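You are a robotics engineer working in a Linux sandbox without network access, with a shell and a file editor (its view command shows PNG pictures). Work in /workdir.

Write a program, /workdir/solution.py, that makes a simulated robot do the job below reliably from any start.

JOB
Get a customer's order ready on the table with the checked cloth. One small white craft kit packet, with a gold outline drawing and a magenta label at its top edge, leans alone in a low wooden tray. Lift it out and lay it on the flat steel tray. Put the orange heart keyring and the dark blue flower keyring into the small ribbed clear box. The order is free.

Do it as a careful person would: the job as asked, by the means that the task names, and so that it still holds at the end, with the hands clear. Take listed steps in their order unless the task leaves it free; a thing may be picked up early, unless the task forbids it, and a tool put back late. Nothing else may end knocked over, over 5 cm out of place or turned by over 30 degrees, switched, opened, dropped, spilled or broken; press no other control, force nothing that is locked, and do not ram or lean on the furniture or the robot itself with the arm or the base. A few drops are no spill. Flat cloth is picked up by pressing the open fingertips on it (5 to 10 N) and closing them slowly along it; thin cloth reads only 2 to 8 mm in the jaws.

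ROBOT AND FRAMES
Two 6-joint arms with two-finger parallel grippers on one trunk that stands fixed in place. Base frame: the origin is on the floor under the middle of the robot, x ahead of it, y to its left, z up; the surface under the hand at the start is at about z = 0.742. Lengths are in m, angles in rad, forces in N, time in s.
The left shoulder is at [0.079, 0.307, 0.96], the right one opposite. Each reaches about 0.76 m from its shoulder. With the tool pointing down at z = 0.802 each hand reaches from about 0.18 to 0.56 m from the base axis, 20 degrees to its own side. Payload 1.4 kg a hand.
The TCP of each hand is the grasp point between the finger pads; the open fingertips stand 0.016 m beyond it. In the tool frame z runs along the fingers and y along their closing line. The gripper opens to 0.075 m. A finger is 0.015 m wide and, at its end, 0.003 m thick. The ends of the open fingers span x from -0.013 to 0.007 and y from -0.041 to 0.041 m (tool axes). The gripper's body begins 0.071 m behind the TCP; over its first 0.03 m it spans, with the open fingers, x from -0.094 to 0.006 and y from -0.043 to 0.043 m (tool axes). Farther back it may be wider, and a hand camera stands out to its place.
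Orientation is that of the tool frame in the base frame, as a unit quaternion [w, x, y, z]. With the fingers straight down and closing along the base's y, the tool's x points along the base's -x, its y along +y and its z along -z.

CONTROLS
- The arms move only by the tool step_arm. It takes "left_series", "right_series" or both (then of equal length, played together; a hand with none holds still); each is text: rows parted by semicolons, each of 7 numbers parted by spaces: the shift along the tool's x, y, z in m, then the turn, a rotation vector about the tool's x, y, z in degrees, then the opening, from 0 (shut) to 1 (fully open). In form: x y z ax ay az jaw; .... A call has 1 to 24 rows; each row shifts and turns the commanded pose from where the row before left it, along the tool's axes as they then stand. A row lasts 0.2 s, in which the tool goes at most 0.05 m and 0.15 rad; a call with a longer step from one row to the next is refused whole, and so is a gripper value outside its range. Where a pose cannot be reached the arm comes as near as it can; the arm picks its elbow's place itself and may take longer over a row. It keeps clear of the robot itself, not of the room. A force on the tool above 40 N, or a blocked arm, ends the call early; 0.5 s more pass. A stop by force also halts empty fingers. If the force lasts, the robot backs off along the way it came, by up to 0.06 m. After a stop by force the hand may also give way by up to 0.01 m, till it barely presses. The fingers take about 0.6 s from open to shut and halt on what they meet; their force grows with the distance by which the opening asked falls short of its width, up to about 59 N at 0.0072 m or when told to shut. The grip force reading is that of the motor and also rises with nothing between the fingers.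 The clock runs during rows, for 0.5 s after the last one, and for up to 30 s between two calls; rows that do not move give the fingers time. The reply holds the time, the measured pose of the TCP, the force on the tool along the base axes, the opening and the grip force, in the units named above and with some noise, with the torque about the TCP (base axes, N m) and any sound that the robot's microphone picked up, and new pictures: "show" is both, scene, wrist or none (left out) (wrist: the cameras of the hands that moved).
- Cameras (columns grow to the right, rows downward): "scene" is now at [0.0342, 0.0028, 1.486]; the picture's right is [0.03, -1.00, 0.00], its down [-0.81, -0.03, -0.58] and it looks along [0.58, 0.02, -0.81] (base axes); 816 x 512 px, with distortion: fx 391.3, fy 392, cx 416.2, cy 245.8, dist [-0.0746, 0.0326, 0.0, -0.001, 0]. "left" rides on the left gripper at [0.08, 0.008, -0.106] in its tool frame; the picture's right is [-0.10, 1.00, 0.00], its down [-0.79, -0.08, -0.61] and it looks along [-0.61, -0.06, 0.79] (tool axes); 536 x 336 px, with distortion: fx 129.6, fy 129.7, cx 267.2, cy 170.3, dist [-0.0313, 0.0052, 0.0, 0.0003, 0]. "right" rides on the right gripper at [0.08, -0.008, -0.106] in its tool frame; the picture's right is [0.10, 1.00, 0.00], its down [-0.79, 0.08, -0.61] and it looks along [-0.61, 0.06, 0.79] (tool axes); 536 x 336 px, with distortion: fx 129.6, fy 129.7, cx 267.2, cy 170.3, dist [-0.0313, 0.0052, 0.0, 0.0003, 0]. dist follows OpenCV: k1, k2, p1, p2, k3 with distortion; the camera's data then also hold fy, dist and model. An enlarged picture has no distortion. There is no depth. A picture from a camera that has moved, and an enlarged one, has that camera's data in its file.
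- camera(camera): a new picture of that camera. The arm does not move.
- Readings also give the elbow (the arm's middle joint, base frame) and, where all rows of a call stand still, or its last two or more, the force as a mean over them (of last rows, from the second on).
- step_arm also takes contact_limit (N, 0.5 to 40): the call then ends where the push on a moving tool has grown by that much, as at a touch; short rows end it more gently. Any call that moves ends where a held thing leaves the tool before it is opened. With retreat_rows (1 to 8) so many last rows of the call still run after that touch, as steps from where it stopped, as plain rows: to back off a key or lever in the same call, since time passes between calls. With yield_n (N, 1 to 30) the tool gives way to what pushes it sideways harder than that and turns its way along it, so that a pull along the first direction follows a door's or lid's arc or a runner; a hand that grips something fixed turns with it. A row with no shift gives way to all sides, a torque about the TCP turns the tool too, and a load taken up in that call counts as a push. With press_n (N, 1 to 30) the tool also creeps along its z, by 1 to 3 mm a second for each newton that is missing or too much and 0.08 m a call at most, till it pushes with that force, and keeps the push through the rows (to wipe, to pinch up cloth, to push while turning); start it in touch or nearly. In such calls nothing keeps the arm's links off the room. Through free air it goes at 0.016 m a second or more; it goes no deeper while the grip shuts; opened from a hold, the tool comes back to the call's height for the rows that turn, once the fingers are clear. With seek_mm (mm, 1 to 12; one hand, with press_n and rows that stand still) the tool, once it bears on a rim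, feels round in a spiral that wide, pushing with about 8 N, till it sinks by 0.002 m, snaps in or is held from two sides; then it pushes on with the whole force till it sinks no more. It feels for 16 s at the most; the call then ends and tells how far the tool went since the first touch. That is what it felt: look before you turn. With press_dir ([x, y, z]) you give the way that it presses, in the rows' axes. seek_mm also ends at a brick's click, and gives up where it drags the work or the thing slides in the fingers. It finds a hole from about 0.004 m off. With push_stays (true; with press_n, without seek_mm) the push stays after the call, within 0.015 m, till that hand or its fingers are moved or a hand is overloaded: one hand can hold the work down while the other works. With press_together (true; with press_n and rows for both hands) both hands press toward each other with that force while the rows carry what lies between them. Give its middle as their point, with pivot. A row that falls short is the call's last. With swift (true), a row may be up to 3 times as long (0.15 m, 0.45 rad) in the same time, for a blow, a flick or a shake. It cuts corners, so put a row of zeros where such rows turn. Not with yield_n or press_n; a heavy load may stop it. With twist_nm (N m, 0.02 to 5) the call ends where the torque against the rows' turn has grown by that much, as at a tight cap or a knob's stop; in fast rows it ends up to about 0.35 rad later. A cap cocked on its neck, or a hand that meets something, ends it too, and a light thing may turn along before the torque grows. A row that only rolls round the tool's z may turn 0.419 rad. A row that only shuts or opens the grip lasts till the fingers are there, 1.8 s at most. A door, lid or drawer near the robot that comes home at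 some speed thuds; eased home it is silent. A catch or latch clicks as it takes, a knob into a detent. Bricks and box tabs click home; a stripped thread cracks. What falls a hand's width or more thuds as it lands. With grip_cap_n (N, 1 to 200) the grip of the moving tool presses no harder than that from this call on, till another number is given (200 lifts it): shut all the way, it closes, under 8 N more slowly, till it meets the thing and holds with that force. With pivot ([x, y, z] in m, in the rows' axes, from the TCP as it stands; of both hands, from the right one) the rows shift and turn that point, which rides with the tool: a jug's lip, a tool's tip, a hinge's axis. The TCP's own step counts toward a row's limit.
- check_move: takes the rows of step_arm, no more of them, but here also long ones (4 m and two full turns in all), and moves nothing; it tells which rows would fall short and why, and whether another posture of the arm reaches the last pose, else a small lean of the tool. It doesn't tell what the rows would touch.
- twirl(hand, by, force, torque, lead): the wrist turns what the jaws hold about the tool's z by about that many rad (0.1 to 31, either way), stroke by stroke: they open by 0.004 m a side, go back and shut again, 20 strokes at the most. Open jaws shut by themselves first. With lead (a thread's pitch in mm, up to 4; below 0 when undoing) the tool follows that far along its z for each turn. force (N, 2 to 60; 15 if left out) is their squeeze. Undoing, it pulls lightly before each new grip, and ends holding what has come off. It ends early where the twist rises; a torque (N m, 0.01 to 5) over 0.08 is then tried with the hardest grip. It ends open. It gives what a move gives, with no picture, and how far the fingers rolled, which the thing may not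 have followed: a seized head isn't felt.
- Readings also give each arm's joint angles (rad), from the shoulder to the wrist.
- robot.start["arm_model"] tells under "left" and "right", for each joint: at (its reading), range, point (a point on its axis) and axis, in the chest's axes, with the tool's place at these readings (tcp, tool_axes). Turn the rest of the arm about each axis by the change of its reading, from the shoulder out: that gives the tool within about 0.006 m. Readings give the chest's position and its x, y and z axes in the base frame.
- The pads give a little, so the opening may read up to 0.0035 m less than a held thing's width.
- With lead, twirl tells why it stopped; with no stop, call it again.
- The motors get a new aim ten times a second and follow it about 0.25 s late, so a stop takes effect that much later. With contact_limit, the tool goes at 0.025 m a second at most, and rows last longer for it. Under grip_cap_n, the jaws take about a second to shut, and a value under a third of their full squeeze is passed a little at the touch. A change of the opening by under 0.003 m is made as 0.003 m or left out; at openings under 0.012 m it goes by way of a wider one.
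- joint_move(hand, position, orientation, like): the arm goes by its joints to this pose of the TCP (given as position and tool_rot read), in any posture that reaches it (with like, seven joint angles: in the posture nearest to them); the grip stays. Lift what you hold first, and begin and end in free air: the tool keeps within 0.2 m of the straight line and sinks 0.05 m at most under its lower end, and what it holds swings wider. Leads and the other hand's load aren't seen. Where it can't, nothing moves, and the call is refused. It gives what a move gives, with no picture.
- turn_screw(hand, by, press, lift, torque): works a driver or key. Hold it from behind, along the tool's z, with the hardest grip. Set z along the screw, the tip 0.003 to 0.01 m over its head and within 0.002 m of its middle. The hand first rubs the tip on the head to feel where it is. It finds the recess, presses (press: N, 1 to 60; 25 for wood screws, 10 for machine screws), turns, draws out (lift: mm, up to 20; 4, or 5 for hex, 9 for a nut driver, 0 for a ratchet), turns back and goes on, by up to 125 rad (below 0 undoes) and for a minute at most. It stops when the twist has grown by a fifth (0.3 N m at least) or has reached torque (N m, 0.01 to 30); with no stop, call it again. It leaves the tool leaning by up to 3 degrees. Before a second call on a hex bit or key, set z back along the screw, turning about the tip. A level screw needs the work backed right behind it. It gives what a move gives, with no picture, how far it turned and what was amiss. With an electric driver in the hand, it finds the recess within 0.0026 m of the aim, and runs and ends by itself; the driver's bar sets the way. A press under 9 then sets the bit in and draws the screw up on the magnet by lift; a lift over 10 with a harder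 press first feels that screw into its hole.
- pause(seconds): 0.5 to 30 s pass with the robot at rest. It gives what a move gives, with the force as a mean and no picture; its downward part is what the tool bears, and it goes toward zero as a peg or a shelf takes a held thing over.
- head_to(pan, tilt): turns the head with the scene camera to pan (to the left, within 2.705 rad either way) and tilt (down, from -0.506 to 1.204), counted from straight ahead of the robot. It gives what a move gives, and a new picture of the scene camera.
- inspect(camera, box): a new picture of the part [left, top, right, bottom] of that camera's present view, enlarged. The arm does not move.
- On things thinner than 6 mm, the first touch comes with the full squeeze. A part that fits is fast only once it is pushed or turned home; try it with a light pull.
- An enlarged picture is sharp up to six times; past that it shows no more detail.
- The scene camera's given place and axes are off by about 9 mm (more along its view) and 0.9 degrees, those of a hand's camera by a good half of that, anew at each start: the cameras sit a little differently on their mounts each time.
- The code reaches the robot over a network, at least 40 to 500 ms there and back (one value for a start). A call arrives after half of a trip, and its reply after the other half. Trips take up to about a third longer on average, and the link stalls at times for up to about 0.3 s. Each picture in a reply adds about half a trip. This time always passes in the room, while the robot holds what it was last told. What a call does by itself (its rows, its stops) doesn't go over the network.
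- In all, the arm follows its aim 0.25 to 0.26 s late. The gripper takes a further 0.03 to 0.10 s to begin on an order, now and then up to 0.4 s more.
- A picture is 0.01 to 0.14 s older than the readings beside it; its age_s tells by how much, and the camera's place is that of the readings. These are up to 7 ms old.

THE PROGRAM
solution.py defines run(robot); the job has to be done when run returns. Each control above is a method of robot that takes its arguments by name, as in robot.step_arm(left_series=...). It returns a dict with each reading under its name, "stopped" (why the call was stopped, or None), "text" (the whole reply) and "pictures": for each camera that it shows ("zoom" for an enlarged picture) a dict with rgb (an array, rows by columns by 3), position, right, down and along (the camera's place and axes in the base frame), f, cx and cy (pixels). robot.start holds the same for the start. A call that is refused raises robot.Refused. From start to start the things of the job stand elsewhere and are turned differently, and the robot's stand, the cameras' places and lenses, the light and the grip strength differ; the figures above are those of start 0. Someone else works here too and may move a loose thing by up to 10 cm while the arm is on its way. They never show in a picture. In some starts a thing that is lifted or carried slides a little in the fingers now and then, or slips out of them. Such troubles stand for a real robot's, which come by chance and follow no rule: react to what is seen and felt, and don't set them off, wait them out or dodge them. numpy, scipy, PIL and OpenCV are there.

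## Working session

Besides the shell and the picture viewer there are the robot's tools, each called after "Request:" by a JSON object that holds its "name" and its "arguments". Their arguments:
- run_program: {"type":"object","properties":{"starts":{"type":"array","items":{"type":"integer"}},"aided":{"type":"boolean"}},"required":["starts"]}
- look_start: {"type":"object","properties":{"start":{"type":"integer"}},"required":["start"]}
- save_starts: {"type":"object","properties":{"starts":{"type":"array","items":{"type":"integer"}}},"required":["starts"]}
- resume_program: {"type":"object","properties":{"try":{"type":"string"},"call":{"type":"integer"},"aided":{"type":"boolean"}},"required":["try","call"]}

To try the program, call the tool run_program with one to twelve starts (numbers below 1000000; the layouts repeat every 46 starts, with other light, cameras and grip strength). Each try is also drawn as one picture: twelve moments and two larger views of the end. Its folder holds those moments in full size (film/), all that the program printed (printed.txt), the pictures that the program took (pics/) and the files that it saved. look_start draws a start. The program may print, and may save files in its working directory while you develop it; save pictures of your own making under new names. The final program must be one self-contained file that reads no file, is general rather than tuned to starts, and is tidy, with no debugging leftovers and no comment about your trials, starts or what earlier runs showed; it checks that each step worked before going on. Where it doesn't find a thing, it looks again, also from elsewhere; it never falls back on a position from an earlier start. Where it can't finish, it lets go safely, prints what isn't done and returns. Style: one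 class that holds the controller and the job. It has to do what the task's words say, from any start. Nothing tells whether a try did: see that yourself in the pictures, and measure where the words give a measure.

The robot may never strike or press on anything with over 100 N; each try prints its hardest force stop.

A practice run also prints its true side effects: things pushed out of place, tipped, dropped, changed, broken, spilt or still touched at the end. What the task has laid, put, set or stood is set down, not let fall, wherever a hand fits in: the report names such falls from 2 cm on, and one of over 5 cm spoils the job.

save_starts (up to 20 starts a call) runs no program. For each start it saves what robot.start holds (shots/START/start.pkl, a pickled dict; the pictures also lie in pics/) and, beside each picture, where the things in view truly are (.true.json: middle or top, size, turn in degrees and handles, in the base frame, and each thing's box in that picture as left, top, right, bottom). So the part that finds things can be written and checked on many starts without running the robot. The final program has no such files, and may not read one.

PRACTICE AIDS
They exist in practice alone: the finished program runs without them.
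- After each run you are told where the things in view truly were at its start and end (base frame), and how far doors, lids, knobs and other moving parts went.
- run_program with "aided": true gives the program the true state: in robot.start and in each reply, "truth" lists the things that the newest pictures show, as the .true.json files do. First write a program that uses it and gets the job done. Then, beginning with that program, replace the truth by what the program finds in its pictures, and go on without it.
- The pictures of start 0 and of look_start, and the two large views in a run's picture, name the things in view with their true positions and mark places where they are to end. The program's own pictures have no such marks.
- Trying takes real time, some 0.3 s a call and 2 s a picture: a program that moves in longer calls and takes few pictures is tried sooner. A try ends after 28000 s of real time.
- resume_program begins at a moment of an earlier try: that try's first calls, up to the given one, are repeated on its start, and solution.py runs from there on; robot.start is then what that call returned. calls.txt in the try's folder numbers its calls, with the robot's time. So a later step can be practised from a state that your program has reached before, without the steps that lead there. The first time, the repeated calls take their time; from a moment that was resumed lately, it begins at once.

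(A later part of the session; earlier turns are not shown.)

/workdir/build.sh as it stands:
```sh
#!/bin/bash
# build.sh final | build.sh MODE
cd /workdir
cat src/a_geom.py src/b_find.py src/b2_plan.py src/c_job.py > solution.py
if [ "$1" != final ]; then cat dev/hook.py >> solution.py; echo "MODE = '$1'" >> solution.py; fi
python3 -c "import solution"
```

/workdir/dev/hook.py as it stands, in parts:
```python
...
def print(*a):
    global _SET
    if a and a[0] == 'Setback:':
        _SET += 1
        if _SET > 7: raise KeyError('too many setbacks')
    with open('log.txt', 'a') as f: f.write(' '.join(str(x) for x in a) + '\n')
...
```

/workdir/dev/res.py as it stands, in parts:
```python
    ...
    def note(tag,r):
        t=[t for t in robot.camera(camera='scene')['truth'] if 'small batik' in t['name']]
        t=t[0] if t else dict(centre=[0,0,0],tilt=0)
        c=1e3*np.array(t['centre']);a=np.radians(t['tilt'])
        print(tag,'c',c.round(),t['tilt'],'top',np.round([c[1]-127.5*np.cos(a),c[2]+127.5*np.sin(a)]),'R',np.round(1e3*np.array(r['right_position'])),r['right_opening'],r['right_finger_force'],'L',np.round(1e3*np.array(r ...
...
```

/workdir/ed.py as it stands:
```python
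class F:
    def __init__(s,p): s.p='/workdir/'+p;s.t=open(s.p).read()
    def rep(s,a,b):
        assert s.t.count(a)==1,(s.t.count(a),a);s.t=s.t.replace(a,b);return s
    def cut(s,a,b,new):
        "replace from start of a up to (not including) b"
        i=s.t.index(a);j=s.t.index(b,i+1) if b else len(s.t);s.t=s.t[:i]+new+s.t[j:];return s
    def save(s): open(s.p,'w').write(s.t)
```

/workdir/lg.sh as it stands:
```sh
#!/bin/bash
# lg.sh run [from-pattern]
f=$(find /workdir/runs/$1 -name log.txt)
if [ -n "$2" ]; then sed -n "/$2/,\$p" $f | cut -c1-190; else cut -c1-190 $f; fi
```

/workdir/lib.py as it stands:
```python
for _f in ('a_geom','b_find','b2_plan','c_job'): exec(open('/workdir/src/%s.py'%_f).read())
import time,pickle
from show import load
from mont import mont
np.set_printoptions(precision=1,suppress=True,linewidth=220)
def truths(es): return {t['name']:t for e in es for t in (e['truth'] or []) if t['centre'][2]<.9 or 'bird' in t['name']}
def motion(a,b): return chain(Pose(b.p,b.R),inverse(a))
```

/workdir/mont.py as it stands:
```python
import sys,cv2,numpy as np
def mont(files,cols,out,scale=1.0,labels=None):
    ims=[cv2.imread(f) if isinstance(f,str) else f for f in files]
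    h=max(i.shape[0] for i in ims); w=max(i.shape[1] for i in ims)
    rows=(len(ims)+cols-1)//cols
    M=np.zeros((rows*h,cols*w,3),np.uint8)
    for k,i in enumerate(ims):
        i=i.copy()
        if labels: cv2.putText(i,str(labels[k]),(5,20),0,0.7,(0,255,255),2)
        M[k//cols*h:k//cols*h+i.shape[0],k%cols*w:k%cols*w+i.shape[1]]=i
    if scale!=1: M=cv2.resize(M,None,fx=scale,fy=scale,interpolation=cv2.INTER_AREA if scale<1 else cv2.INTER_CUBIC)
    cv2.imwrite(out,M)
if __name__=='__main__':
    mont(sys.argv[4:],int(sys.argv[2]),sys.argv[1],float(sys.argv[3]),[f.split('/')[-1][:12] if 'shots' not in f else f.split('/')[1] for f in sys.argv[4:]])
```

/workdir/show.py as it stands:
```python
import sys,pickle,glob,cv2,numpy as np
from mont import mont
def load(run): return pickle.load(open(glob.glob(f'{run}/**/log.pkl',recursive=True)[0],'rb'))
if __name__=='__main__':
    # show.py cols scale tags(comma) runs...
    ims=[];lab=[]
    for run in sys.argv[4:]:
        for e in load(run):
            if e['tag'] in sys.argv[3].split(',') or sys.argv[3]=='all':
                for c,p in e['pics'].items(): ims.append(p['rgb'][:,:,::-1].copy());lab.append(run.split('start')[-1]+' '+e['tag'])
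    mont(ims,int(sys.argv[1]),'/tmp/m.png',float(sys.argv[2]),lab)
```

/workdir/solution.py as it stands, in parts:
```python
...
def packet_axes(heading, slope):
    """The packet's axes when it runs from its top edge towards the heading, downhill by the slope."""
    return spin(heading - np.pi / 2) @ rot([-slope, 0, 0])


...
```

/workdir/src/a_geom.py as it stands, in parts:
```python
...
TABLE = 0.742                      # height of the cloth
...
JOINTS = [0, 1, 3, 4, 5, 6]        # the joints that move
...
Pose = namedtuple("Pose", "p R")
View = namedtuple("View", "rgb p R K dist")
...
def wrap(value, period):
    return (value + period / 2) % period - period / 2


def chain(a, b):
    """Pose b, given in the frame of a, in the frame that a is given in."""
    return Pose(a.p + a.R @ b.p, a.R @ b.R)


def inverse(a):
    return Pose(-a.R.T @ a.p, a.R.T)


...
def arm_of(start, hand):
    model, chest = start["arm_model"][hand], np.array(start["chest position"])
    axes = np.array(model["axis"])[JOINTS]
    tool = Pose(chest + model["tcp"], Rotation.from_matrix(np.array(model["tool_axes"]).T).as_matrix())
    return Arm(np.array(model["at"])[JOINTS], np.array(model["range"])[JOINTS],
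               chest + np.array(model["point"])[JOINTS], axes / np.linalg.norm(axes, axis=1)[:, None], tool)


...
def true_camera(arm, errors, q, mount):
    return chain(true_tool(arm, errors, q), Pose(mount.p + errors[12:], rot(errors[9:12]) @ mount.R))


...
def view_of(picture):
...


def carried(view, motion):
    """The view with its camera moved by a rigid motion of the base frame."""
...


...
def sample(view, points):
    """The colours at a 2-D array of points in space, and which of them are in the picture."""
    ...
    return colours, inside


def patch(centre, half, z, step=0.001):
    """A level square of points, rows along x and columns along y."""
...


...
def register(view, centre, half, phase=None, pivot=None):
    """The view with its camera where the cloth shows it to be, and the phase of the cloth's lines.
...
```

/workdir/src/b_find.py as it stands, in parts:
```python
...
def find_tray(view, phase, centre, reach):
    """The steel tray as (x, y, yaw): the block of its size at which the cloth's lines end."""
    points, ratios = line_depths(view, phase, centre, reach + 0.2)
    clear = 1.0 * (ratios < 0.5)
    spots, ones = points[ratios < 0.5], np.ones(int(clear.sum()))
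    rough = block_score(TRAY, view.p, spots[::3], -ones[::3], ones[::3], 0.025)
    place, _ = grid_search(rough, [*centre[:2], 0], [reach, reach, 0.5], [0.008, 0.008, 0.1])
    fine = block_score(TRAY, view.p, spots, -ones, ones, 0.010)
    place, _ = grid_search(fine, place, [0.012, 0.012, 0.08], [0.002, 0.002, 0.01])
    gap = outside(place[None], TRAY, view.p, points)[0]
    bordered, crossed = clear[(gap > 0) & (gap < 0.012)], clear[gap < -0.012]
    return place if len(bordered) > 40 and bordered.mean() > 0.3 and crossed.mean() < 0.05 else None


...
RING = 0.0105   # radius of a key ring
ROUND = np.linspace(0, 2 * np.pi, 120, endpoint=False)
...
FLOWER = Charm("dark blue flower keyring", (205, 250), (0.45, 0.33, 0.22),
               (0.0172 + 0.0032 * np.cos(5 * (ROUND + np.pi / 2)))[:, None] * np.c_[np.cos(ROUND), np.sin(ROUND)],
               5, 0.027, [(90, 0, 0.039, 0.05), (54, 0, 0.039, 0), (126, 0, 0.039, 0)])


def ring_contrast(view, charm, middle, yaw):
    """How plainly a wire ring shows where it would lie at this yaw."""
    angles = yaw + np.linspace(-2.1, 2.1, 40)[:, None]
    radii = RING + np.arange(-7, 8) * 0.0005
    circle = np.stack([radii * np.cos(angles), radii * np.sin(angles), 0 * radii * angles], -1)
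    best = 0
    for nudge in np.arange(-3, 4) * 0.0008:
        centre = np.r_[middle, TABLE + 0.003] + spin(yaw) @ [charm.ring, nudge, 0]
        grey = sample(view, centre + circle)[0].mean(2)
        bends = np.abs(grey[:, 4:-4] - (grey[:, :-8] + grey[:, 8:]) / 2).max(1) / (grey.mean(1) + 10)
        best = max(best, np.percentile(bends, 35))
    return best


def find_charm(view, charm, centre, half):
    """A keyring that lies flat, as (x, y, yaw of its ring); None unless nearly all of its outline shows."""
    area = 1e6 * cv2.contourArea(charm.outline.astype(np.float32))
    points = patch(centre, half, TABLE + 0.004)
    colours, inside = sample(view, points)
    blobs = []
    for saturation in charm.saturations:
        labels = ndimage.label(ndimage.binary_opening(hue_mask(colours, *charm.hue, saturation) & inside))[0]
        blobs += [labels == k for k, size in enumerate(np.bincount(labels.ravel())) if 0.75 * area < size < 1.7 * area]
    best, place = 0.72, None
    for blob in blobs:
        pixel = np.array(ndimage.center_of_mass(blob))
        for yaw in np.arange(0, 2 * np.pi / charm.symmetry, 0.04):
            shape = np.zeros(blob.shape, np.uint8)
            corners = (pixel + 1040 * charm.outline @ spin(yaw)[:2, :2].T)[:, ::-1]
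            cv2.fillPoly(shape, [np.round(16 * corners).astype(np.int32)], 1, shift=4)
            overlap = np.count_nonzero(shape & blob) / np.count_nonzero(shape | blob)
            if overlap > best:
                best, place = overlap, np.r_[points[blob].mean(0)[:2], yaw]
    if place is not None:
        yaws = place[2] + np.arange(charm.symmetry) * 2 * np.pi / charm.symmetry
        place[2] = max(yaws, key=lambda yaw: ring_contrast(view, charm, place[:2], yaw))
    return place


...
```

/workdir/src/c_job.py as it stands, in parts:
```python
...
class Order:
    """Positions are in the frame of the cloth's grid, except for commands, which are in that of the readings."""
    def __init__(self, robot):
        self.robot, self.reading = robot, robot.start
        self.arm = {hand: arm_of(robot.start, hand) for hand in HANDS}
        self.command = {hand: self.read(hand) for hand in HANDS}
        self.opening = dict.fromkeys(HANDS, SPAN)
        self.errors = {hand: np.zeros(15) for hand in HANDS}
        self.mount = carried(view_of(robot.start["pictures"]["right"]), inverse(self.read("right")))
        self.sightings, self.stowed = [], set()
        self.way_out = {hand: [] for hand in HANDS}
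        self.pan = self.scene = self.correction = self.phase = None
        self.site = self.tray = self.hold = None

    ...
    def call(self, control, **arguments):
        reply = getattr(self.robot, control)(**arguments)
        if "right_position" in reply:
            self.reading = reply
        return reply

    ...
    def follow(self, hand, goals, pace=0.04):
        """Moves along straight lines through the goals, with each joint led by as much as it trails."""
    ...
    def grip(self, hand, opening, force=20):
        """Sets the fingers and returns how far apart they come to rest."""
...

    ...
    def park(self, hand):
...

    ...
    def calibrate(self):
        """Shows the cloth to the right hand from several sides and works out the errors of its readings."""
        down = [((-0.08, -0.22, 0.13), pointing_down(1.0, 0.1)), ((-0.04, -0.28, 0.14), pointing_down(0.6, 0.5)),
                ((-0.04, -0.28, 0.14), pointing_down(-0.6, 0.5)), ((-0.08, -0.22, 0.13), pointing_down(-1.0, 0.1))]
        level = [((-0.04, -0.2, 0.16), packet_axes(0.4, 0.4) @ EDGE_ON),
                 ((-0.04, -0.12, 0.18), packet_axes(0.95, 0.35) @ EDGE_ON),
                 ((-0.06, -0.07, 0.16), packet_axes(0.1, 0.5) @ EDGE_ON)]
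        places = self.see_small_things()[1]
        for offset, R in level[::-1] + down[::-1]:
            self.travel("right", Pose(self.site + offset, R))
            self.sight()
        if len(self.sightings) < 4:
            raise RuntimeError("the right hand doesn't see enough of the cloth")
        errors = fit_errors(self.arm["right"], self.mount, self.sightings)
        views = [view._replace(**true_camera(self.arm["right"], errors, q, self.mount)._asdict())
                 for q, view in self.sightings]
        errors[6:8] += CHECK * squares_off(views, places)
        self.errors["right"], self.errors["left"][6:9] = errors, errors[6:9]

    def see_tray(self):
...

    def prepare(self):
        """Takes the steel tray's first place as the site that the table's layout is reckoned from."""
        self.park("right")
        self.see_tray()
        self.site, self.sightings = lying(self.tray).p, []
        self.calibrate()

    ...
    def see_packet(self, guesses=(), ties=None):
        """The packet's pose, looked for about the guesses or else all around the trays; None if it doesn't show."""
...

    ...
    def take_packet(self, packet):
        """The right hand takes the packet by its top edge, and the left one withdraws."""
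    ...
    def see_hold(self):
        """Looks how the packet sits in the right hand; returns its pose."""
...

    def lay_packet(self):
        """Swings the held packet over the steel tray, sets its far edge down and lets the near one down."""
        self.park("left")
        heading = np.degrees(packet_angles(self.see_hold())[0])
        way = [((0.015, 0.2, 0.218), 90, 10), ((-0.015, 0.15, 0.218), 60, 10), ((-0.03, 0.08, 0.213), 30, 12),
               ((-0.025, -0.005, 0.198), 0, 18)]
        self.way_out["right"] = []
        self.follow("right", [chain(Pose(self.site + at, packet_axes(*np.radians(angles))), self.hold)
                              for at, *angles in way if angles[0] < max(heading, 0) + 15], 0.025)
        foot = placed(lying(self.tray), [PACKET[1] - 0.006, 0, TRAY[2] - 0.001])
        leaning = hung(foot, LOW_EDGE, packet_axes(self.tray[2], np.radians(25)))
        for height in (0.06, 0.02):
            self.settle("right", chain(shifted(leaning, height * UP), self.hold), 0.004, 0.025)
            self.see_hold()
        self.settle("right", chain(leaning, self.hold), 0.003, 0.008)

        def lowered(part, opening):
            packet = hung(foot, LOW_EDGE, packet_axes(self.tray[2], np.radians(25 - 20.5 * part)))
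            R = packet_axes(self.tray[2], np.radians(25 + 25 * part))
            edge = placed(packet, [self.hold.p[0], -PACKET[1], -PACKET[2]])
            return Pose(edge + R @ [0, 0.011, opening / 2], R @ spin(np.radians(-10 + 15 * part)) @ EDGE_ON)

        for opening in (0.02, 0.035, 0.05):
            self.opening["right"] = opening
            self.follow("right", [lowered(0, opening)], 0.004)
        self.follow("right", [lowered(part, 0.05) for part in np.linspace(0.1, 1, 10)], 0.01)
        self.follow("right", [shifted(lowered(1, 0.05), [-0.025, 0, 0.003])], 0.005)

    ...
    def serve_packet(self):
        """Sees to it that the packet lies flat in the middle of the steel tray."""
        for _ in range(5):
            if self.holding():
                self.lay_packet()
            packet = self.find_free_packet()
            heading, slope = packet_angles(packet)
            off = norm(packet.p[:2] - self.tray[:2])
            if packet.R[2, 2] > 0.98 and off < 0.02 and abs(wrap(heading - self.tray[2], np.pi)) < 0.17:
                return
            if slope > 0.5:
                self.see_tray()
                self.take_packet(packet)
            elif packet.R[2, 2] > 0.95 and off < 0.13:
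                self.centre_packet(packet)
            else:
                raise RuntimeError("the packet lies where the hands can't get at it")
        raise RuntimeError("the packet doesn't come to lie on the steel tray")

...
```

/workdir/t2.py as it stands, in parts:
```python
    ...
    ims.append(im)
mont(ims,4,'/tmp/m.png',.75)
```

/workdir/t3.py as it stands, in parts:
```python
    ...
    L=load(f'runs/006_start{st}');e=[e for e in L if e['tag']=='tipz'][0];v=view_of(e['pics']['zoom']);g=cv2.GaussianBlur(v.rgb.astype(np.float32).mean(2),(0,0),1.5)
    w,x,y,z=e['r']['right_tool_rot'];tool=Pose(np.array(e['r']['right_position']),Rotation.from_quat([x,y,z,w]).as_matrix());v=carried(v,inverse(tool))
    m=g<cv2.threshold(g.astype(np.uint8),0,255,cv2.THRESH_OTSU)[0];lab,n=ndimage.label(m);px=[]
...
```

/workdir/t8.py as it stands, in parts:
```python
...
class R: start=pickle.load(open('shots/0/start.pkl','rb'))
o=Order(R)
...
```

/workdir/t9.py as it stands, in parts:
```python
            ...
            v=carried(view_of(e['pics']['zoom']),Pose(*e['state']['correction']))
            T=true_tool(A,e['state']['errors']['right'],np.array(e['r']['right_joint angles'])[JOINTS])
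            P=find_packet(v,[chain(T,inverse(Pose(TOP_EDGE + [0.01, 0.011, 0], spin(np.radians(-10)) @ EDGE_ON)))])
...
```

```bash
cd /workdir
f(){ ./lg.sh $1 | grep -E "charm flower|grip<|Setback|settled|left the|drop_charm|put_back|drag|slide" | sed -n "$2" | cut -c1-125; }; ./lg.sh 016_start52 | grep -n "shows_in_box" | head -1; ./lg.sh 016_start52 | sed -n '/shows_in_box/,/push_up/p' | grep -E "charm flower|grip<|Setback|settled|drop_charm|drag|slide" | cut -c1-115
```

```text
61:   shows_in_box True
   find_charm flower[ 545.6 -162.4   16. ]
   find_charm flower[ 546.1 -162.    16. ]
   settled [-0.9 -0.7 -0.7] [-0.3  0.1  0.1] q [15. 54. 74. 34. 89. -2.]
   settled [0.  0.7 5.5] [ 0.2 -0.  -0.1] q [15. 55. 75. 32. 88. -2.]
58 103s grip<pick_charm<stow r [ 543.9 -161.8  763.7] F [-5. -2. 10.] open 35.7 16N  
59 105s follow<rise<drop_charm r [ 542.4 -160.2  837.8] F [-8. -2. -1.] open 15.6 0N  
60 108s follow<travel<drop_charm r [ 419.4 -324.4  832. ] F [ 4. -0. -0.] open 0.0 39N  
63 110s follow<settle<drop_charm r [ 422.7 -324.3  819.7] F [-4.  2. -0.] open 0.0 38N  
64 111s follow<settle<drop_charm r [ 423.  -324.4  820.6] F [ 4. -0. -2.] open 0.0 38N  
65 112s follow<settle<drop_charm r [ 426.5 -324.5  825.2] F [ 3. -0. -1.] open 0.0 39N  
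66 113s follow<settle<drop_charm r [ 423.  -324.4  821.6] F [2. 0. 2.] open 0.0 38N  
   settled [-1.3  0.1 -1. ] [ 0.3  0.2 -0.2] q [ -6.  23. 116.  24.  84. -13.]
67 114s grip<holding<stow r [ 421.8 -324.3  820.8] F [-0. -0.  2.] open 0.0 38N  
Setback: the keyring has slid in the fingers
   find_charm flower[ 550.3 -161.5  306.3]
   find_charm flower[ 551.5 -161.2  306.3]
   settled [ 0.2  0.  -1. ] [-0.1  0.5 -0. ] q [ 16.  58.  67.  42. 101.  31.]
   settled [-0.4 -0.3  6.2] [-0.   0.1  0.2] q [ 16.  58.  68.  39. 101.  31.]
79 137s grip<pick_charm<stow r [ 553.3 -159.   763.7] F [-2. -1.  9.] open 39.4 18N  
80 140s follow<rise<drop_charm r [ 553.6 -159.4  821. ] F [-2. -0.  0.] open 0.0 29N  stopped in row 3 (right hand)
81 141s grip<holding<stow r [ 554.2 -160.3  821.3] F [-0.  0.  0.] open 0.0 28N  
Setback: the right hand was stopped: stopped in row 3 (right hand): the held thing left the tool; the commanded pos
   find_charm flower[ 556.6 -159.7  304. ]
   find_charm flower[ 557.4 -159.3  306.3]
   settled [-1.3 -0.5 -0.2] [0.  0.1 0.1] q [ 16.  59.  65.  42. 101.  31.]
   settled [2.6 1.  5.1] [ 0.3 -0.5  0.1] q [ 16.  60.  65.  40. 101.  31.]
94 166s grip<pick_charm<stow r [ 560.1 -157.   763.2] F [-4. -2.  9.] open 39.4 17N  
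95 168s follow<rise<drop_charm r [ 558.  -157.6  819.8] F [-2. -0. -0.] open 0.0 12N  stopped in row 3 (right hand)
96 169s grip<holding<stow r [ 558.  -157.6  819.8] F [ 0. -0. -0.] open 0.0 25N  
Setback: the right hand was stopped: stopped in row 3 (right hand): the held thing left the tool; the commanded pos
97 170s grip<holding<attempt r [ 558.  -157.6  819.8] F [-0. -0. -0.] open 0.0 25N  
   find_charm flower[ 562.4 -156.1   88. ]
   find_charm flower[ 562.7 -156.   304. ]
   find_charm flower[ 563.3 -156.3  232. ]
   find_charm flower[ 562.8 -156.   232. ]
   settled [ 1.  -1.3 -0.8] [-0.1 -0.2 -0.1] q [15. 59. 65. 38. 89. -2.]
   settled [1.8 0.7 7.2] [ 0.5 -0.1 -0.1] q [15. 60. 65. 37. 88. -2.]
121 211s grip<pick_charm<stow r [ 565.  -155.7  764.9] F [-4. -1.  7.] open 39.4 17N  
122 212s follow<rise<drop_charm r [ 567.3 -153.1  839.8] F [-2. -1. -2.] open 39.4 17N  
123 216s follow<travel<drop_charm r [ 436.2 -325.   841.3] F [ 5.  0. -1.] open 39.4 17N  
126 218s follow<settle<drop_charm r [ 439.  -320.5  825. ] F [-5.  1.  0.] open 39.4 18N  
127 219s follow<settle<drop_charm r [ 442.3 -321.   828.4] F [-1.  1. -2.] open 39.4 18N  
   settled [0.6 0.2 0.2] [ 0.  -0.1  0.3] q [ -6.  20. 122.  11.  81. -13.]
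128 221s follow<drop_charm<stow r [ 438.2 -320.7  793.6] F [1. 0. 0.] open 12.6 0N  stopped in row 4 (right hand): 
129 222s grip<holding<stow r [ 438.4 -320.7  793.7] F [-1.  0. -1.] open 0.0 39N  
Setback: the right hand was stopped: stopped in row 4 (right hand): the held thing left the tool; the commanded pos
130 223s grip<holding<attempt r [ 438.4 -320.7  793.7] F [-2.  1. -1.] open 0.0 39N  
   find_charm flower[ 457.1 -338.5  164.6]
   find_charm flower[ 457.3 -332.9   90.3]
```

```bash
cd /workdir; cat > ds.py <<'E'
# dataset of rectified flower views with truth -> /tmp/flowers.pkl
from lib import *
import glob
out=[]
for run in sorted(glob.glob('runs/01[2-9]_*')+glob.glob('runs/02*')):
    try: es=load(run)
    except Exception: continue
    st=None
    for e in es:
        if e['tag'] not in('pick_charm','see_small_things') or 'zoom' not in e['pics'] or not e['truth']: continue
        t=[t for t in e['truth'] if t['name']=='flower keyring' and t['centre'][2]<.747]
        if not t: continue
        t=t[0]; s=e['state']; nominal=view_of(e['pics']['zoom'])
        if e['tag']=='see_small_things': view=carried(nominal,Pose(*s['correction']))
        else:
            if st is None:
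                n=int(run.split('start')[1])
                arm=arm_of(pickle.load(open(f'shots/{n%46}/start.pkl','rb')),'right'); st=1
            q=np.array(e['r']['right_joint angles'])[JOINTS]
            w,x,y,z=e['r']['right_tool_rot']; rd=Pose(np.array(e['r']['right_position']),Rotation.from_quat([x,y,z,w]).as_matrix())
            full=[f for f in es if f['n']==e['n']-1][0]['pics']['right']
            nf=view_of(full); mount=carried(nf,inverse(rd))
            v=nf._replace(**true_camera(arm,s['errors']['right'],q,mount)._asdict())
            c=np.clip(v.p[:2]+.08*v.R[:2,2],s['tray'][:2]+[-.05,-.3],s['tray'][:2]+[.02,-.2])
            f=register(v,c,.16,s['phase'])
            if f is None: continue
            view=carried(nominal,chain(f[0],inverse(nf)))
        pl=find_charm(view,FLOWER,np.array(t['centre']),.07)
        if pl is None: continue
        if not sample(view,patch(pl,.04,TABLE,.02))[1].all(): continue
        out.append((run[5:],e['tag'],view,pl,np.radians(t['yaw']+90)))
pickle.dump([(a,b,tuple(v),p,y) for a,b,v,p,y in out],open('/tmp/flowers.pkl','wb'))
print(len(out))
for tag in('pick_charm','see_small_things'):
    d=[(o[0],round(np.degrees(wrap(o[3][2]-o[4],2*np.pi)))) for o in out if o[1]==tag]
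    print(tag,len(d),[x for x in d if abs(x[1])>20],np.median([x[1] for x in d]))
E
time python3 ds.py
cat > t13.py <<'E'
from lib import *
D=[(a,b,View(*v),p,y) for a,b,v,p,y in pickle.load(open('/tmp/flowers.pkl','rb'))]
ims=[];lab=[];seen=set()
for a,b,v,p,y in D:
    bad=abs(wrap(p[2]-y,2*np.pi))>.35
    if (a,b) in seen or not(bad or len(ims)%4==3): continue
    seen.add((a,b))
    c=sample(v,patch(p,.045,TABLE+.003,.0005))[0]
    ims.append(np.ascontiguousarray(c[::-1,::-1,::-1]).astype(np.uint8));lab.append(a.split('start')[1]+b[0]+('X' if bad else ''))
mont(ims[:18],6,'/tmp/m.png',1.0,lab)
E
python3 t13.py
```

```text
147
pick_charm 47 [('012_start13', 143), ('012_start13', 143), ('012_start4', -69), ('012_start6', -73), ('012_start6', -72), ('012_start6', -145), ('015_start65', -72), ('016_start52', -71), ('016_start52', -145), ('016_start52', -144), ('016_start52', -144), ('016_start52', 142), ('016_start52', 144)] 0.0
see_small_things 100 [('012_start4', -74), ('012_start6', -73), ('012_start6', -73), ('012_start6', -73), ('012_start6', -72), ('012_start6', -145), ('015_start65', -74), ('015_start65', -72), ('015_start65', -72), ('016_start52', -73), ('016_start52', -73), ('016_start52', -73), ('016_start52', -145), ('016_start52', -146)] -1.0
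real	0m9.875s
user	0m9.299s
sys	0m0.798s
```

View /tmp/m.png

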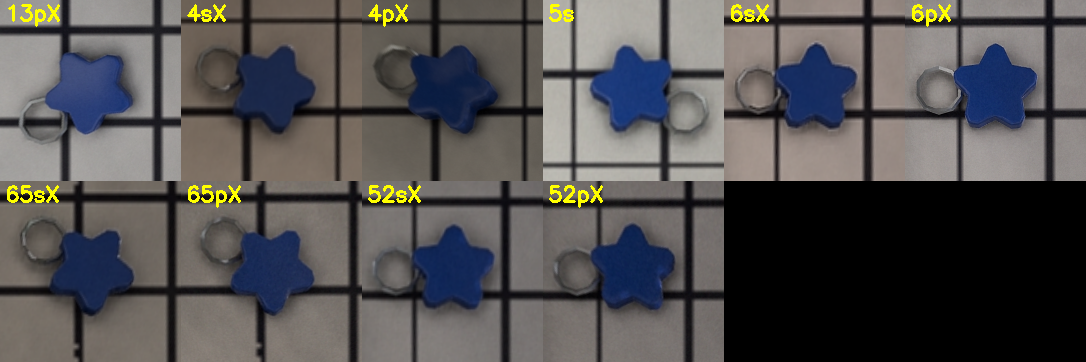

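```bash
cd /workdir; cat > t14.py <<'E'
from lib import *
D=[(a,b,View(*v),p,y) for a,b,v,p,y in pickle.load(open('/tmp/flowers.pkl','rb'))]
def ring_scores(view, middle, dist, eps=.02):
    angles = ROUND[:, None, None] + np.linspace(-2.1, 2.1, 45)[:, None]
    radii = RING + np.arange(-6, 7) * 0.0005
    circles = np.stack([radii * np.cos(angles), radii * np.sin(angles), 0 * radii * angles], -1)
    centres = np.c_[middle + dist * np.c_[np.cos(ROUND), np.sin(ROUND)], np.full(len(ROUND), TABLE + 0.003)]
    grey = sample(view, (centres[:, None, None] + circles).reshape(-1, len(radii), 3))[0].mean(2).reshape(circles.shape[:3])
    grey = ndimage.gaussian_filter(np.log(grey + 10), (0, 0.5, 1))
    along, across = np.gradient(grey, 1, 0.5, axis=(1, 2))
    along, across = (along ** 2).mean(2), (across ** 2).mean(2)
    return ((across - along) / (across + along + eps ** 2)).mean(1)
for dist in (.026,.027,.028,.029):
  for eps in (.01,.02,.04):
    E=[];M=[];T=[]
    for a,b,v,p,y in D:
        s=ring_scores(v,p[:2],dist,eps); k=s.argmax(); E.append(np.degrees(wrap(ROUND[k]-y,2*np.pi)))
        near=np.abs(wrap(ROUND-y,2*np.pi))<.4; M.append(s[near].max()-s[~near].max()); T.append(s[near].max())
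    E=np.array(E);print(dist,eps,'bad',(abs(E)>15).sum(),'med %.1f sd %.1f'%(np.median(E),E[abs(E)<15].std()),'margin min %.2f p10 %.2f top %.2f'%(min(M),np.percentile(M,10),np.median(T)))
E
python3 t14.py
```

```text
0.026 0.01 bad 0 med 0.0 sd 2.8 margin min 0.03 p10 0.19 top 0.65
0.026 0.02 bad 0 med 0.0 sd 2.7 margin min 0.03 p10 0.18 top 0.64
0.026 0.04 bad 1 med 0.0 sd 2.7 margin min -0.01 p10 0.11 top 0.59
0.027 0.01 bad 0 med 0.0 sd 2.9 margin min 0.10 p10 0.23 top 0.70
0.027 0.02 bad 0 med 0.0 sd 2.7 margin min 0.08 p10 0.21 top 0.68
0.027 0.04 bad 0 med 1.0 sd 2.7 margin min 0.01 p10 0.14 top 0.65
0.028 0.01 bad 0 med 0.0 sd 3.2 margin min 0.10 p10 0.22 top 0.71
0.028 0.02 bad 0 med 0.0 sd 3.0 margin min 0.09 p10 0.20 top 0.70
0.028 0.04 bad 0 med 0.0 sd 2.6 margin min 0.04 p10 0.15 top 0.66
0.029 0.01 bad 0 med -1.0 sd 3.2 margin min 0.08 p10 0.18 top 0.72
0.029 0.02 bad 0 med -0.0 sd 3.0 margin min 0.07 p10 0.17 top 0.71
0.029 0.04 bad 0 med -0.0 sd 2.6 margin min 0.04 p10 0.11 top 0.65
```

```bash
cd /workdir; python3 - <<'E'
from ed import F
f=F('src/b_find.py')
f.cut("def ring_contrast(","def find_charm(",'''def ring_direction(view, charm, middle):
    """The direction from a keyring's middle in which the edges in the picture run most nearly round a ring."""
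    angles = ROUND[:, None, None] + np.linspace(-2.1, 2.1, 45)[:, None]
    radii = RING + np.arange(-6, 7) * 0.0005
    x = middle[0] + charm.ring * np.cos(ROUND)[:, None, None] + radii * np.cos(angles)
    y = middle[1] + charm.ring * np.sin(ROUND)[:, None, None] + radii * np.sin(angles)
    points = np.stack([x, y, np.full(x.shape, TABLE + 0.003)], -1).reshape(-1, len(radii), 3)
    grey = ndimage.gaussian_filter(np.log(sample(view, points)[0].mean(2).reshape(x.shape) + 10), (0, 0.5, 1))
    along, across = ((slope ** 2).mean(2) for slope in np.gradient(grey, 1, 0.5, axis=(1, 2)))
    return ROUND[((across - along) / (across + along + 1e-4)).mean(1).argmax()]


''')
f.cut("    if place is not None:\n        yaws","    return place\n",'''    if place is not None and charm.symmetry > 1:
        place[2] = ring_direction(view, charm, place)
''')
f.rep("5, 0.027, [(90","5, 0.0275, [(90")
f.save()
E
python3 ds.py; for s in 48 55 61; do echo == $s;  ./lg.sh 016_start$s | sed -n '/shows_in_box/,/push_up/p' | grep -E "charm flower|grip<|Setback|settled|drag|slide" | cut -c1-115 | head -22; done
```

```text
147
pick_charm 47 [] 0.0
see_small_things 100 [] 0.0
== 48
   find_charm flower[ 579.  -122.9  162.3]
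   find_charm flower[ 579.4 -123.1  164.6]
   settled [ 0.  -0.2  1. ] [ 0.2 -0.  -0.1] q [ 22.  56.  73.  27. 107.  30.]
   settled [-0.6 -0.7  2.6] [0.  0.1 0.1] q [ 22.  57.  74.  24. 107.  30.]
52 99s grip<pick_charm<stow r [ 576.2 -123.4  759.6] F [-5. -1.  4.] open 0.0 26N  
53 100s grip<pick_charm<stow r [ 578.2 -122.2  759.9] F [-1. -0.  2.] open 12.2 0N  
Setback: the fingers missed the dark blue flower keyring
   find_charm flower[ 666.4 -166.1  164.6]
57 116s follow<travel<drag_charm r [ 648.7 -224.4  849.5] F [-4. -1.  1.] open 0.0 0N  
58 118s follow<travel<drag_charm r [ 659.5 -166.   836.9] F [-14.  -3.  -1.] open 0.0 0N  
59 119s follow<settle<slide r [ 661.3 -164.8  777.6] F [-5. -1.  2.] open 0.0 0N  
   settled [-0.1  1.4 -0.2] [ 0.   0.  -0.1] q [14. 64. 59. 19. 97.  8.]
60 122s follow<slide<drag_charm r [ 646.5 -160.7  766.5] F [10.  2. -2.] open 0.0 0N  
61 123s follow<rise<slide r [ 642.6 -157.8  832.6] F [-8. -3. -1.] open 0.0 0N  
   find_charm flower[ 654.3 -163.4  164.6]
   find_charm flower[ 654.  -163.3  164.6]
   settled [-0.6 -1.6 -2.4] [-0.1  0.4 -0. ] q [ 16.  65.  59.  22. 108.  22.]
   settled [ 0.2 -0.2  2.8] [-0.2 -0.1 -0.1] q [ 17.  66.  60.  20. 109.  23.]
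73 137s grip<pick_charm<stow r [ 649.8 -162.9  760.5] F [6. 3. 3.] open 39.5 16N  
   settled [ 0.5 -0.7  0.1] [ 0.1 -0.3 -0.3] q [  1.  49.  71.  50.  69. -61.]
80 147s grip<drop_charm<stow r [ 549.4 -271.   774.2] F [ 1. -1.  1.] open 46.4 0N  
== 55
   find_charm flower[580.7 -86.6  16. ]
   find_charm flower[580.7 -85.9  13.8]
   settled [-0.9 -0.  -0.3] [-0.1  0.3  0.1] q [ 19.  60.  65.  28.  74. -30.]
   settled [3.8 1.8 2.7] [ 0.4 -0.7 -0.2] q [ 19.  62.  65.  25.  74. -29.]
60 98s grip<pick_charm<stow r [580.2 -87.8 759.2] F [-2. -0.  4.] open 0.8 1N  
61 99s grip<pick_charm<stow r [580.5 -87.2 759.3] F [ 0. -1.  3.] open 12.8 0N  
Setback: the fingers missed the dark blue flower keyring
   find_charm flower[ 497.7 -139.1    6.9]
   find_charm flower[ 498.9 -139.1    9.2]
   settled [ 1.  -0.6 -0.2] [ 0.1 -0.   0.1] q [19. 54. 74. 41. 92.  7.]
   settled [0.6 0.1 1.5] [ 0.  -0.1 -0.2] q [19. 55. 74. 39. 92.  7.]
76 122s grip<pick_charm<stow r [ 498.5 -139.3  759.3] F [2. 2. 5.] open 39.4 16N  
   settled [1.6 0.4 0.9] [-0.  -0.3 -0.3] q [   7.   52.   64.   64.   89. -100.]
86 134s grip<drop_charm<stow r [ 532.2 -275.6  773.3] F [ 1. -0.  1.] open 46.4 0N  
== 61
   find_charm flower[529.2 -93.7 340.7]
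   find_charm flower[530.  -93.6 343. ]
   settled [-1.   0.2  0. ] [-0.1  0.   0.2] q [24. 56. 68. 41. 97. 43.]
   settled [-1.7 -0.7  0.9] [-0.   0.2  0.1] q [24. 57. 69. 39. 97. 43.]
51 82s grip<pick_charm<stow r [526.1 -93.  758. ] F [ 0. -1.  4.] open 0.0 1N  
52 83s grip<pick_charm<stow r [527.7 -91.3 759. ] F [-0.  1.  4.] open 12.1 0N  
Setback: the fingers missed the dark blue flower keyring
   find_charm flower[548.8 -41.6   0. ]
   find_charm flower[549.4 -41.5 359. ]
   settled [2.5 0.9 1.4] [ 0.2 -0.5 -0.2] q [28. 55. 71. 26. 86. -3.]
   settled [-2.1 -0.4  1.1] [-0.2  0.5  0.2] q [28. 56. 72. 25. 86. -4.]
66 106s grip<pick_charm<stow r [546.4 -43.4 758.8] F [-5. -2.  3.] open 39.4 18N  
   settled [-1.   0.3  1.2] [-0.2 -0.2  0.1] q [  6.  30. 102.  31.  86. -13.]
73 114s grip<drop_charm<stow r [ 468.7 -258.4  772.2] F [-0. -1.  1.] open 46.2 0N  
```

```bash
cd /workdir
python3 - <<'E'
from ed import F
f=F('src/c_job.py')
f.rep('''        self.park("left")
        packet = self.see_packet()
''','''        self.park("left")
        self.see_tray()
        packet = self.see_packet()
''').rep('''                self.see_tray()
                self.take_packet(packet)''','''                self.take_packet(packet)''').save()
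E
cat > dev/fault.py <<'E'

# ======== injected faults (dev only)
import random
_lay = Order.lay_packet
def _faulty(self):
    if getattr(self, 'faulted', False): return _lay(self)
    self.faulted = True
    kind = FAULTS[int(abs(self.robot.start['left_position'][1]) * 1e4 + abs(self.robot.start['right_position'][0]) * 1e4) % len(FAULTS)] if isinstance(FAULTS, list) else FAULTS[tuple(np.round(self.site[:2] * 20).astype(int))]
    print('Fault', kind)
    if kind[0] == 'askew':
        true = self.tray; self.tray = true + np.array(kind[1]); _lay(self); self.tray = true; return
    self.park('left'); self.see_hold(); self.way_out['right'] = []
    way = [((0.015, 0.2, 0.218), 90, 10), ((-0.015, 0.15, 0.218), 60, 10), ((-0.03, 0.08, 0.213), 30, 12), ((-0.025, -0.005, 0.198), 0, 18), ((0, 0, .11), 0, 25)]
    self.follow("right", [chain(Pose(self.site + at, packet_axes(*np.radians(angles))), self.hold) for at, *angles in way[:kind[1] + 1]], 0.025)
    self.grip('right', .016); self.call('pause', seconds=1); self.opening['right'] = 0
Order.lay_packet = _faulty
_ffp = Order.find_free_packet
def _f2(self):
    try: return _ffp(self)
    finally: self.note('free')
Order.find_free_packet = _f2
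E
./build.sh p; cat dev/fault.py >> solution.py; cat >> solution.py <<'E'
FAULTS = {(9,0):('drop',0),(9,1):('drop',1),(10,0):('drop',2),(10,1):('drop',3),(10,2):('drop',4),(11,0):('askew',(0,-.05,.3)),(11,1):('askew',(-.04,-.025,-.25)),(11,2):('askew',(0,-.08,0))}
E
python3 -c "import solution"
```

```text
(no output)
```

Request:
{"name": "run_program", "arguments": {"starts": [13,27,0,5,15,12,2,11], "aided": true}}

```text
start 13: the program ran to its end; ended at 170 s after 100 calls; force stops 0; side effects: none; picture: runs/017_start13/film.png
truly, at the start (base frame, m): bird small batik kit middle [0.479, 0.217, 0.827], turned 180.0 degrees; bun tray middle [0.45, 0.0, 0.751], turned 180.0 degrees; heart keyring middle [0.314, -0.272, 0.745], turned -22.0 degrees; ribbed clear box middle [0.437, -0.333, 0.767], turned -131.0 degrees; flower keyring middle [0.493, -0.198, 0.745], turned 33.0 degrees; wooden small kit tray middle [0.46, 0.22, 0.82], turned 180.0 degrees; wooden big kit tray middle [0.635, 0.515, 1.03], turned 180.0 degrees; fish large batik kit middle [0.635, 0.477, 1.106], turned 180.0 degrees; flower large batik kit middle [0.635, 0.469, 1.111], turned 180.0 degrees; butterfly large batik kit middle [0.635, 0.486, 1.104], turned 180.0 degrees; turtle large batik kit middle [0.635, 0.46, 1.119], turned 180.0 degrees; heart keyring middle [0.638, -0.136, 0.949], turned -141.0 degrees; star keyring middle [0.685, -0.194, 0.949], turned -141.0 degrees; framed drawing middle [0.7, 0.275, 0.93], turned 118.0 degrees; pegboard stand middle [0.706, -0.205, 1.06], turned 129.0 degrees; flower keyring middle [0.728, -0.25, 0.949], turned -141.0 degrees
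truly, at the end (base frame, m): bird small batik kit middle [0.459, -0.01, 0.764], turned 90.0 degrees; bun tray middle [0.45, 0.0, 0.751], turned 180.0 degrees; heart keyring middle [0.314, -0.272, 0.745], turned -22.0 degrees; ribbed clear box middle [0.437, -0.333, 0.767], turned -131.0 degrees; flower keyring middle [0.493, -0.198, 0.745], turned 33.0 degrees; wooden big kit tray middle [0.635, 0.515, 1.03], turned 180.0 degrees; wooden small kit tray middle [0.46, 0.219, 0.82], turned -180.0 degrees; butterfly large batik kit middle [0.635, 0.486, 1.104], turned 180.0 degrees; fish large batik kit middle [0.635, 0.477, 1.106], turned 180.0 degrees; flower large batik kit middle [0.635, 0.469, 1.111], turned 180.0 degrees; turtle large batik kit middle [0.635, 0.46, 1.119], turned 180.0 degrees

start 27: the program ran to its end; ended at 197 s after 104 calls; force stops 0; side effects: none; picture: runs/017_start27/film.png
truly, at the start (base frame, m): bird small batik kit middle [0.48, 0.267, 0.827], turned 180.0 degrees; bun tray middle [0.45, 0.05, 0.751], turned 180.0 degrees; heart keyring middle [0.369, -0.131, 0.745], turned -119.0 degrees; ribbed clear box middle [0.383, -0.282, 0.767], turned 113.0 degrees; flower keyring middle [0.474, -0.107, 0.745], turned 155.0 degrees; wooden small kit tray middle [0.46, 0.27, 0.82], turned 180.0 degrees; heart keyring middle [0.638, -0.086, 0.949], turned -141.0 degrees; wooden big kit tray middle [0.635, 0.565, 1.03], turned 180.0 degrees; flower large batik kit middle [0.635, 0.519, 1.111], turned 180.0 degrees; fish large batik kit middle [0.635, 0.527, 1.106], turned 180.0 degrees; turtle large batik kit middle [0.635, 0.51, 1.119], turned 180.0 degrees; butterfly large batik kit middle [0.635,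 0.536, 1.104], turned 180.0 degrees; star keyring middle [0.685, -0.144, 0.949], turned -141.0 degrees; pegboard stand middle [0.706, -0.155, 1.06], turned 129.0 degrees; flower keyring middle [0.728, -0.2, 0.949], turned -141.0 degrees; framed drawing middle [0.7, 0.325, 0.93], turned 118.0 degrees
truly, at the end (base frame, m): bird small batik kit middle [0.452, 0.043, 0.764], turned 90.0 degrees; bun tray middle [0.448, 0.05, 0.751], turned 180.0 degrees; heart keyring middle [0.369, -0.131, 0.745], turned -119.0 degrees; ribbed clear box middle [0.383, -0.282, 0.767], turned 113.0 degrees; flower keyring middle [0.474, -0.107, 0.745], turned 155.0 degrees; wooden small kit tray middle [0.46, 0.267, 0.82], turned 180.0 degrees; wooden big kit tray middle [0.635, 0.565, 1.03], turned 180.0 degrees; butterfly large batik kit middle [0.635, 0.536, 1.104], turned 180.0 degrees; fish large batik kit middle [0.635, 0.527, 1.106], turned 180.0 degrees; flower large batik kit middle [0.635, 0.519, 1.111], turned 180.0 degrees; turtle large batik kit middle [0.635, 0.51, 1.119], turned 180.0 degrees

start 0: the program ran to its end; ended at 128 s after 93 calls; force stops 0; side effects: small batik kit was dropped, not set down; bird small batik kit was let fall 9 cm into its place; picture: runs/017_start0/film.png
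truly, at the start (base frame, m): bird small batik kit middle [0.529, 0.217, 0.827], turned 180.0 degrees; bun tray middle [0.5, 0.0, 0.751], turned 180.0 degrees; heart keyring middle [0.361, -0.199, 0.745], turned -116.0 degrees; ribbed clear box middle [0.405, -0.338, 0.767], turned -125.0 degrees; flower keyring middle [0.538, -0.186, 0.745], turned -65.0 degrees; wooden small kit tray middle [0.51, 0.22, 0.82], turned 180.0 degrees; heart keyring middle [0.688, -0.136, 0.949], turned -141.0 degrees; wooden big kit tray middle [0.685, 0.515, 1.03], turned 180.0 degrees; star keyring middle [0.689, -0.138, 1.169], turned -141.0 degrees; fish large batik kit middle [0.685, 0.477, 1.106], turned 180.0 degrees; butterfly large batik kit middle [0.685, 0.486, 1.104], turned 180.0 degrees; flower large batik kit middle [0.685, 0.469, 1.111], turned 180.0 degrees; turtle large batik kit middle [0.685, 0.46, 1.119], turned 180.0 degrees; star keyring middle [0.735, -0.194, 0.949], turned -141.0 degrees; pegboard stand middle [0.756, -0.205, 1.06], turned 129.0 degrees
truly, at the end (base frame, m): bird small batik kit middle [0.46, 0.273, 0.833], turned 149.0 degrees; bun tray middle [0.5, 0.0, 0.751], turned 180.0 degrees; heart keyring middle [0.361, -0.199, 0.745], turned -116.0 degrees; ribbed clear box middle [0.405, -0.338, 0.767], turned -125.0 degrees; flower keyring middle [0.538, -0.186, 0.745], turned -65.0 degrees; wooden small kit tray middle [0.51, 0.22, 0.82], turned 180.0 degrees; wooden big kit tray middle [0.685, 0.515, 1.03], turned 180.0 degrees; butterfly large batik kit middle [0.685, 0.486, 1.104], turned 180.0 degrees; fish large batik kit middle [0.685, 0.477, 1.106], turned 180.0 degrees; flower large batik kit middle [0.685, 0.469, 1.111],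 turned 180.0 degrees; turtle large batik kit middle [0.685, 0.46, 1.119], turned 180.0 degrees

start 5: the program ran to its end; ended at 119 s after 76 calls; force stops 0; side effects: small batik kit was dropped, not set down; bird small batik kit was let fall 16 cm into its place; picture: runs/017_start5/film.png
truly, at the start (base frame, m): bird small batik kit middle [0.53, 0.267, 0.827], turned 180.0 degrees; bun tray middle [0.5, 0.05, 0.751], turned 180.0 degrees; heart keyring middle [0.421, -0.158, 0.745], turned 19.0 degrees; ribbed clear box middle [0.525, -0.281, 0.767], turned 161.0 degrees; flower keyring middle [0.514, -0.136, 0.745], turned 157.0 degrees; wooden small kit tray middle [0.51, 0.27, 0.82], turned 180.0 degrees; heart keyring middle [0.688, -0.086, 0.949], turned -141.0 degrees; wooden big kit tray middle [0.685, 0.565, 1.03], turned 180.0 degrees; flower large batik kit middle [0.685, 0.519, 1.111], turned 180.0 degrees; fish large batik kit middle [0.685, 0.527, 1.106], turned 180.0 degrees; butterfly large batik kit middle [0.685, 0.536, 1.104], turned 180.0 degrees; turtle large batik kit middle [0.685, 0.51, 1.119], turned 180.0 degrees; star keyring middle [0.735, -0.144, 0.949], turned -141.0 degrees
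truly, at the end (base frame, m): bird small batik kit middle [0.424, 0.031, 0.764], turned 84.0 degrees; bun tray middle [0.5, 0.05, 0.751], turned 180.0 degrees; heart keyring middle [0.421, -0.158, 0.745], turned 19.0 degrees; ribbed clear box middle [0.525, -0.281, 0.767], turned 161.0 degrees; flower keyring middle [0.514, -0.136, 0.745], turned 157.0 degrees; wooden small kit tray middle [0.51, 0.27, 0.82], turned 180.0 degrees; wooden big kit tray middle [0.685, 0.565, 1.03], turned 180.0 degrees; butterfly large batik kit middle [0.685, 0.536, 1.104], turned 180.0 degrees; fish large batik kit middle [0.685, 0.527, 1.106], turned 180.0 degrees; flower large batik kit middle [0.685, 0.519, 1.111], turned 180.0 degrees; turtle large batik kit middle [0.685, 0.51, 1.119], turned 180.0 degrees

start 15: the program ran to its end; ended at 142 s after 82 calls; force stops 0; side effects: none; picture: runs/017_start15/film.png
truly, at the start (base frame, m): bird small batik kit middle [0.53, 0.317, 0.827], turned 180.0 degrees; bun tray middle [0.5, 0.1, 0.751], turned 180.0 degrees; heart keyring middle [0.389, -0.097, 0.745], turned -72.0 degrees; ribbed clear box middle [0.468, -0.258, 0.767], turned 109.0 degrees; flower keyring middle [0.528, -0.102, 0.745], turned -108.0 degrees; wooden small kit tray middle [0.51, 0.32, 0.82], turned 180.0 degrees; heart keyring middle [0.688, -0.036, 0.949], turned -141.0 degrees; wooden big kit tray middle [0.685, 0.615, 1.03], turned 180.0 degrees; star keyring middle [0.735, -0.094, 0.949], turned -141.0 degrees
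truly, at the end (base frame, m): bird small batik kit middle [0.554, 0.019, 0.796], turned 123.0 degrees; bun tray middle [0.5, 0.1, 0.751], turned 180.0 degrees; heart keyring middle [0.389, -0.097, 0.745], turned -72.0 degrees; ribbed clear box middle [0.468, -0.258, 0.767], turned 109.0 degrees; flower keyring middle [0.528, -0.102, 0.745], turned -108.0 degrees; wooden small kit tray middle [0.51, 0.318, 0.82], turned -180.0 degrees; wooden big kit tray middle [0.685, 0.615, 1.03], turned 180.0 degrees

start 12: the program ran to its end; ended at 562 s after 245 calls; force stops 0; side effects: none; picture: runs/017_start12/film.png
truly, at the start (base frame, m): bird small batik kit middle [0.579, 0.217, 0.827], turned 180.0 degrees; bun tray middle [0.55, 0.0, 0.751], turned 180.0 degrees; heart keyring middle [0.442, -0.222, 0.745], turned -88.0 degrees; ribbed clear box middle [0.547, -0.33, 0.767], turned 177.0 degrees; flower keyring middle [0.54, -0.188, 0.745], turned -75.0 degrees; wooden small kit tray middle [0.56, 0.22, 0.82], turned 180.0 degrees; wooden big kit tray middle [0.735, 0.515, 1.03], turned 180.0 degrees; heart keyring middle [0.738, -0.136, 0.949], turned -141.0 degrees
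truly, at the end (base frame, m): bird small batik kit middle [0.564, -0.01, 0.759], turned 91.0 degrees; bun tray middle [0.551, 0.004, 0.751], turned -180.0 degrees; heart keyring middle [0.442, -0.222, 0.745], turned -88.0 degrees; ribbed clear box middle [0.547, -0.33, 0.767], turned 177.0 degrees; flower keyring middle [0.54, -0.188, 0.745], turned -75.0 degrees; wooden small kit tray middle [0.56, 0.219, 0.82], turned 180.0 degrees

start 2: the program ran to its end; ended at 162 s after 96 calls; force stops 0; side effects: none; picture: runs/017_start2/film.png
truly, at the start (base frame, m): bird small batik kit middle [0.58, 0.267, 0.827], turned 180.0 degrees; bun tray middle [0.55, 0.05, 0.751], turned 180.0 degrees; heart keyring middle [0.446, -0.171, 0.745], turned 135.0 degrees; ribbed clear box middle [0.535, -0.279, 0.767], turned -120.0 degrees; flower keyring middle [0.56, -0.12, 0.745], turned 73.0 degrees; wooden small kit tray middle [0.56, 0.27, 0.82], turned 180.0 degrees
truly, at the end (base frame, m): bird small batik kit middle [0.544, 0.038, 0.764], turned 82.0 degrees; bun tray middle [0.55, 0.05, 0.751], turned 180.0 degrees; heart keyring middle [0.446, -0.171, 0.745], turned 135.0 degrees; ribbed clear box middle [0.535, -0.279, 0.767], turned -120.0 degrees; flower keyring middle [0.56, -0.12, 0.745], turned 73.0 degrees; wooden small kit tray middle [0.56, 0.27, 0.82], turned 180.0 degrees

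start 11: the program ran to its end; ended at 340 s after 171 calls; force stops 0; side effects: none; picture: runs/017_start11/film.png
truly, at the start (base frame, m): bird small batik kit middle [0.58, 0.317, 0.827], turned 180.0 degrees; bun tray middle [0.55, 0.1, 0.751], turned 180.0 degrees; heart keyring middle [0.456, -0.133, 0.745], turned 37.0 degrees; ribbed clear box middle [0.54, -0.243, 0.767], turned -96.0 degrees; flower keyring middle [0.545, -0.06, 0.745], turned -130.0 degrees; wooden small kit tray middle [0.56, 0.32, 0.82], turned 180.0 degrees
truly, at the end (base frame, m): bird small batik kit middle [0.567, 0.083, 0.759], turned 90.0 degrees; bun tray middle [0.55, 0.099, 0.751], turned -180.0 degrees; heart keyring middle [0.456, -0.133, 0.745], turned 37.0 degrees; ribbed clear box middle [0.54, -0.243, 0.767], turned -96.0 degrees; flower keyring middle [0.545, -0.06, 0.745], turned -130.0 degrees; wooden small kit tray middle [0.56, 0.32, 0.82], turned 180.0 degrees
```

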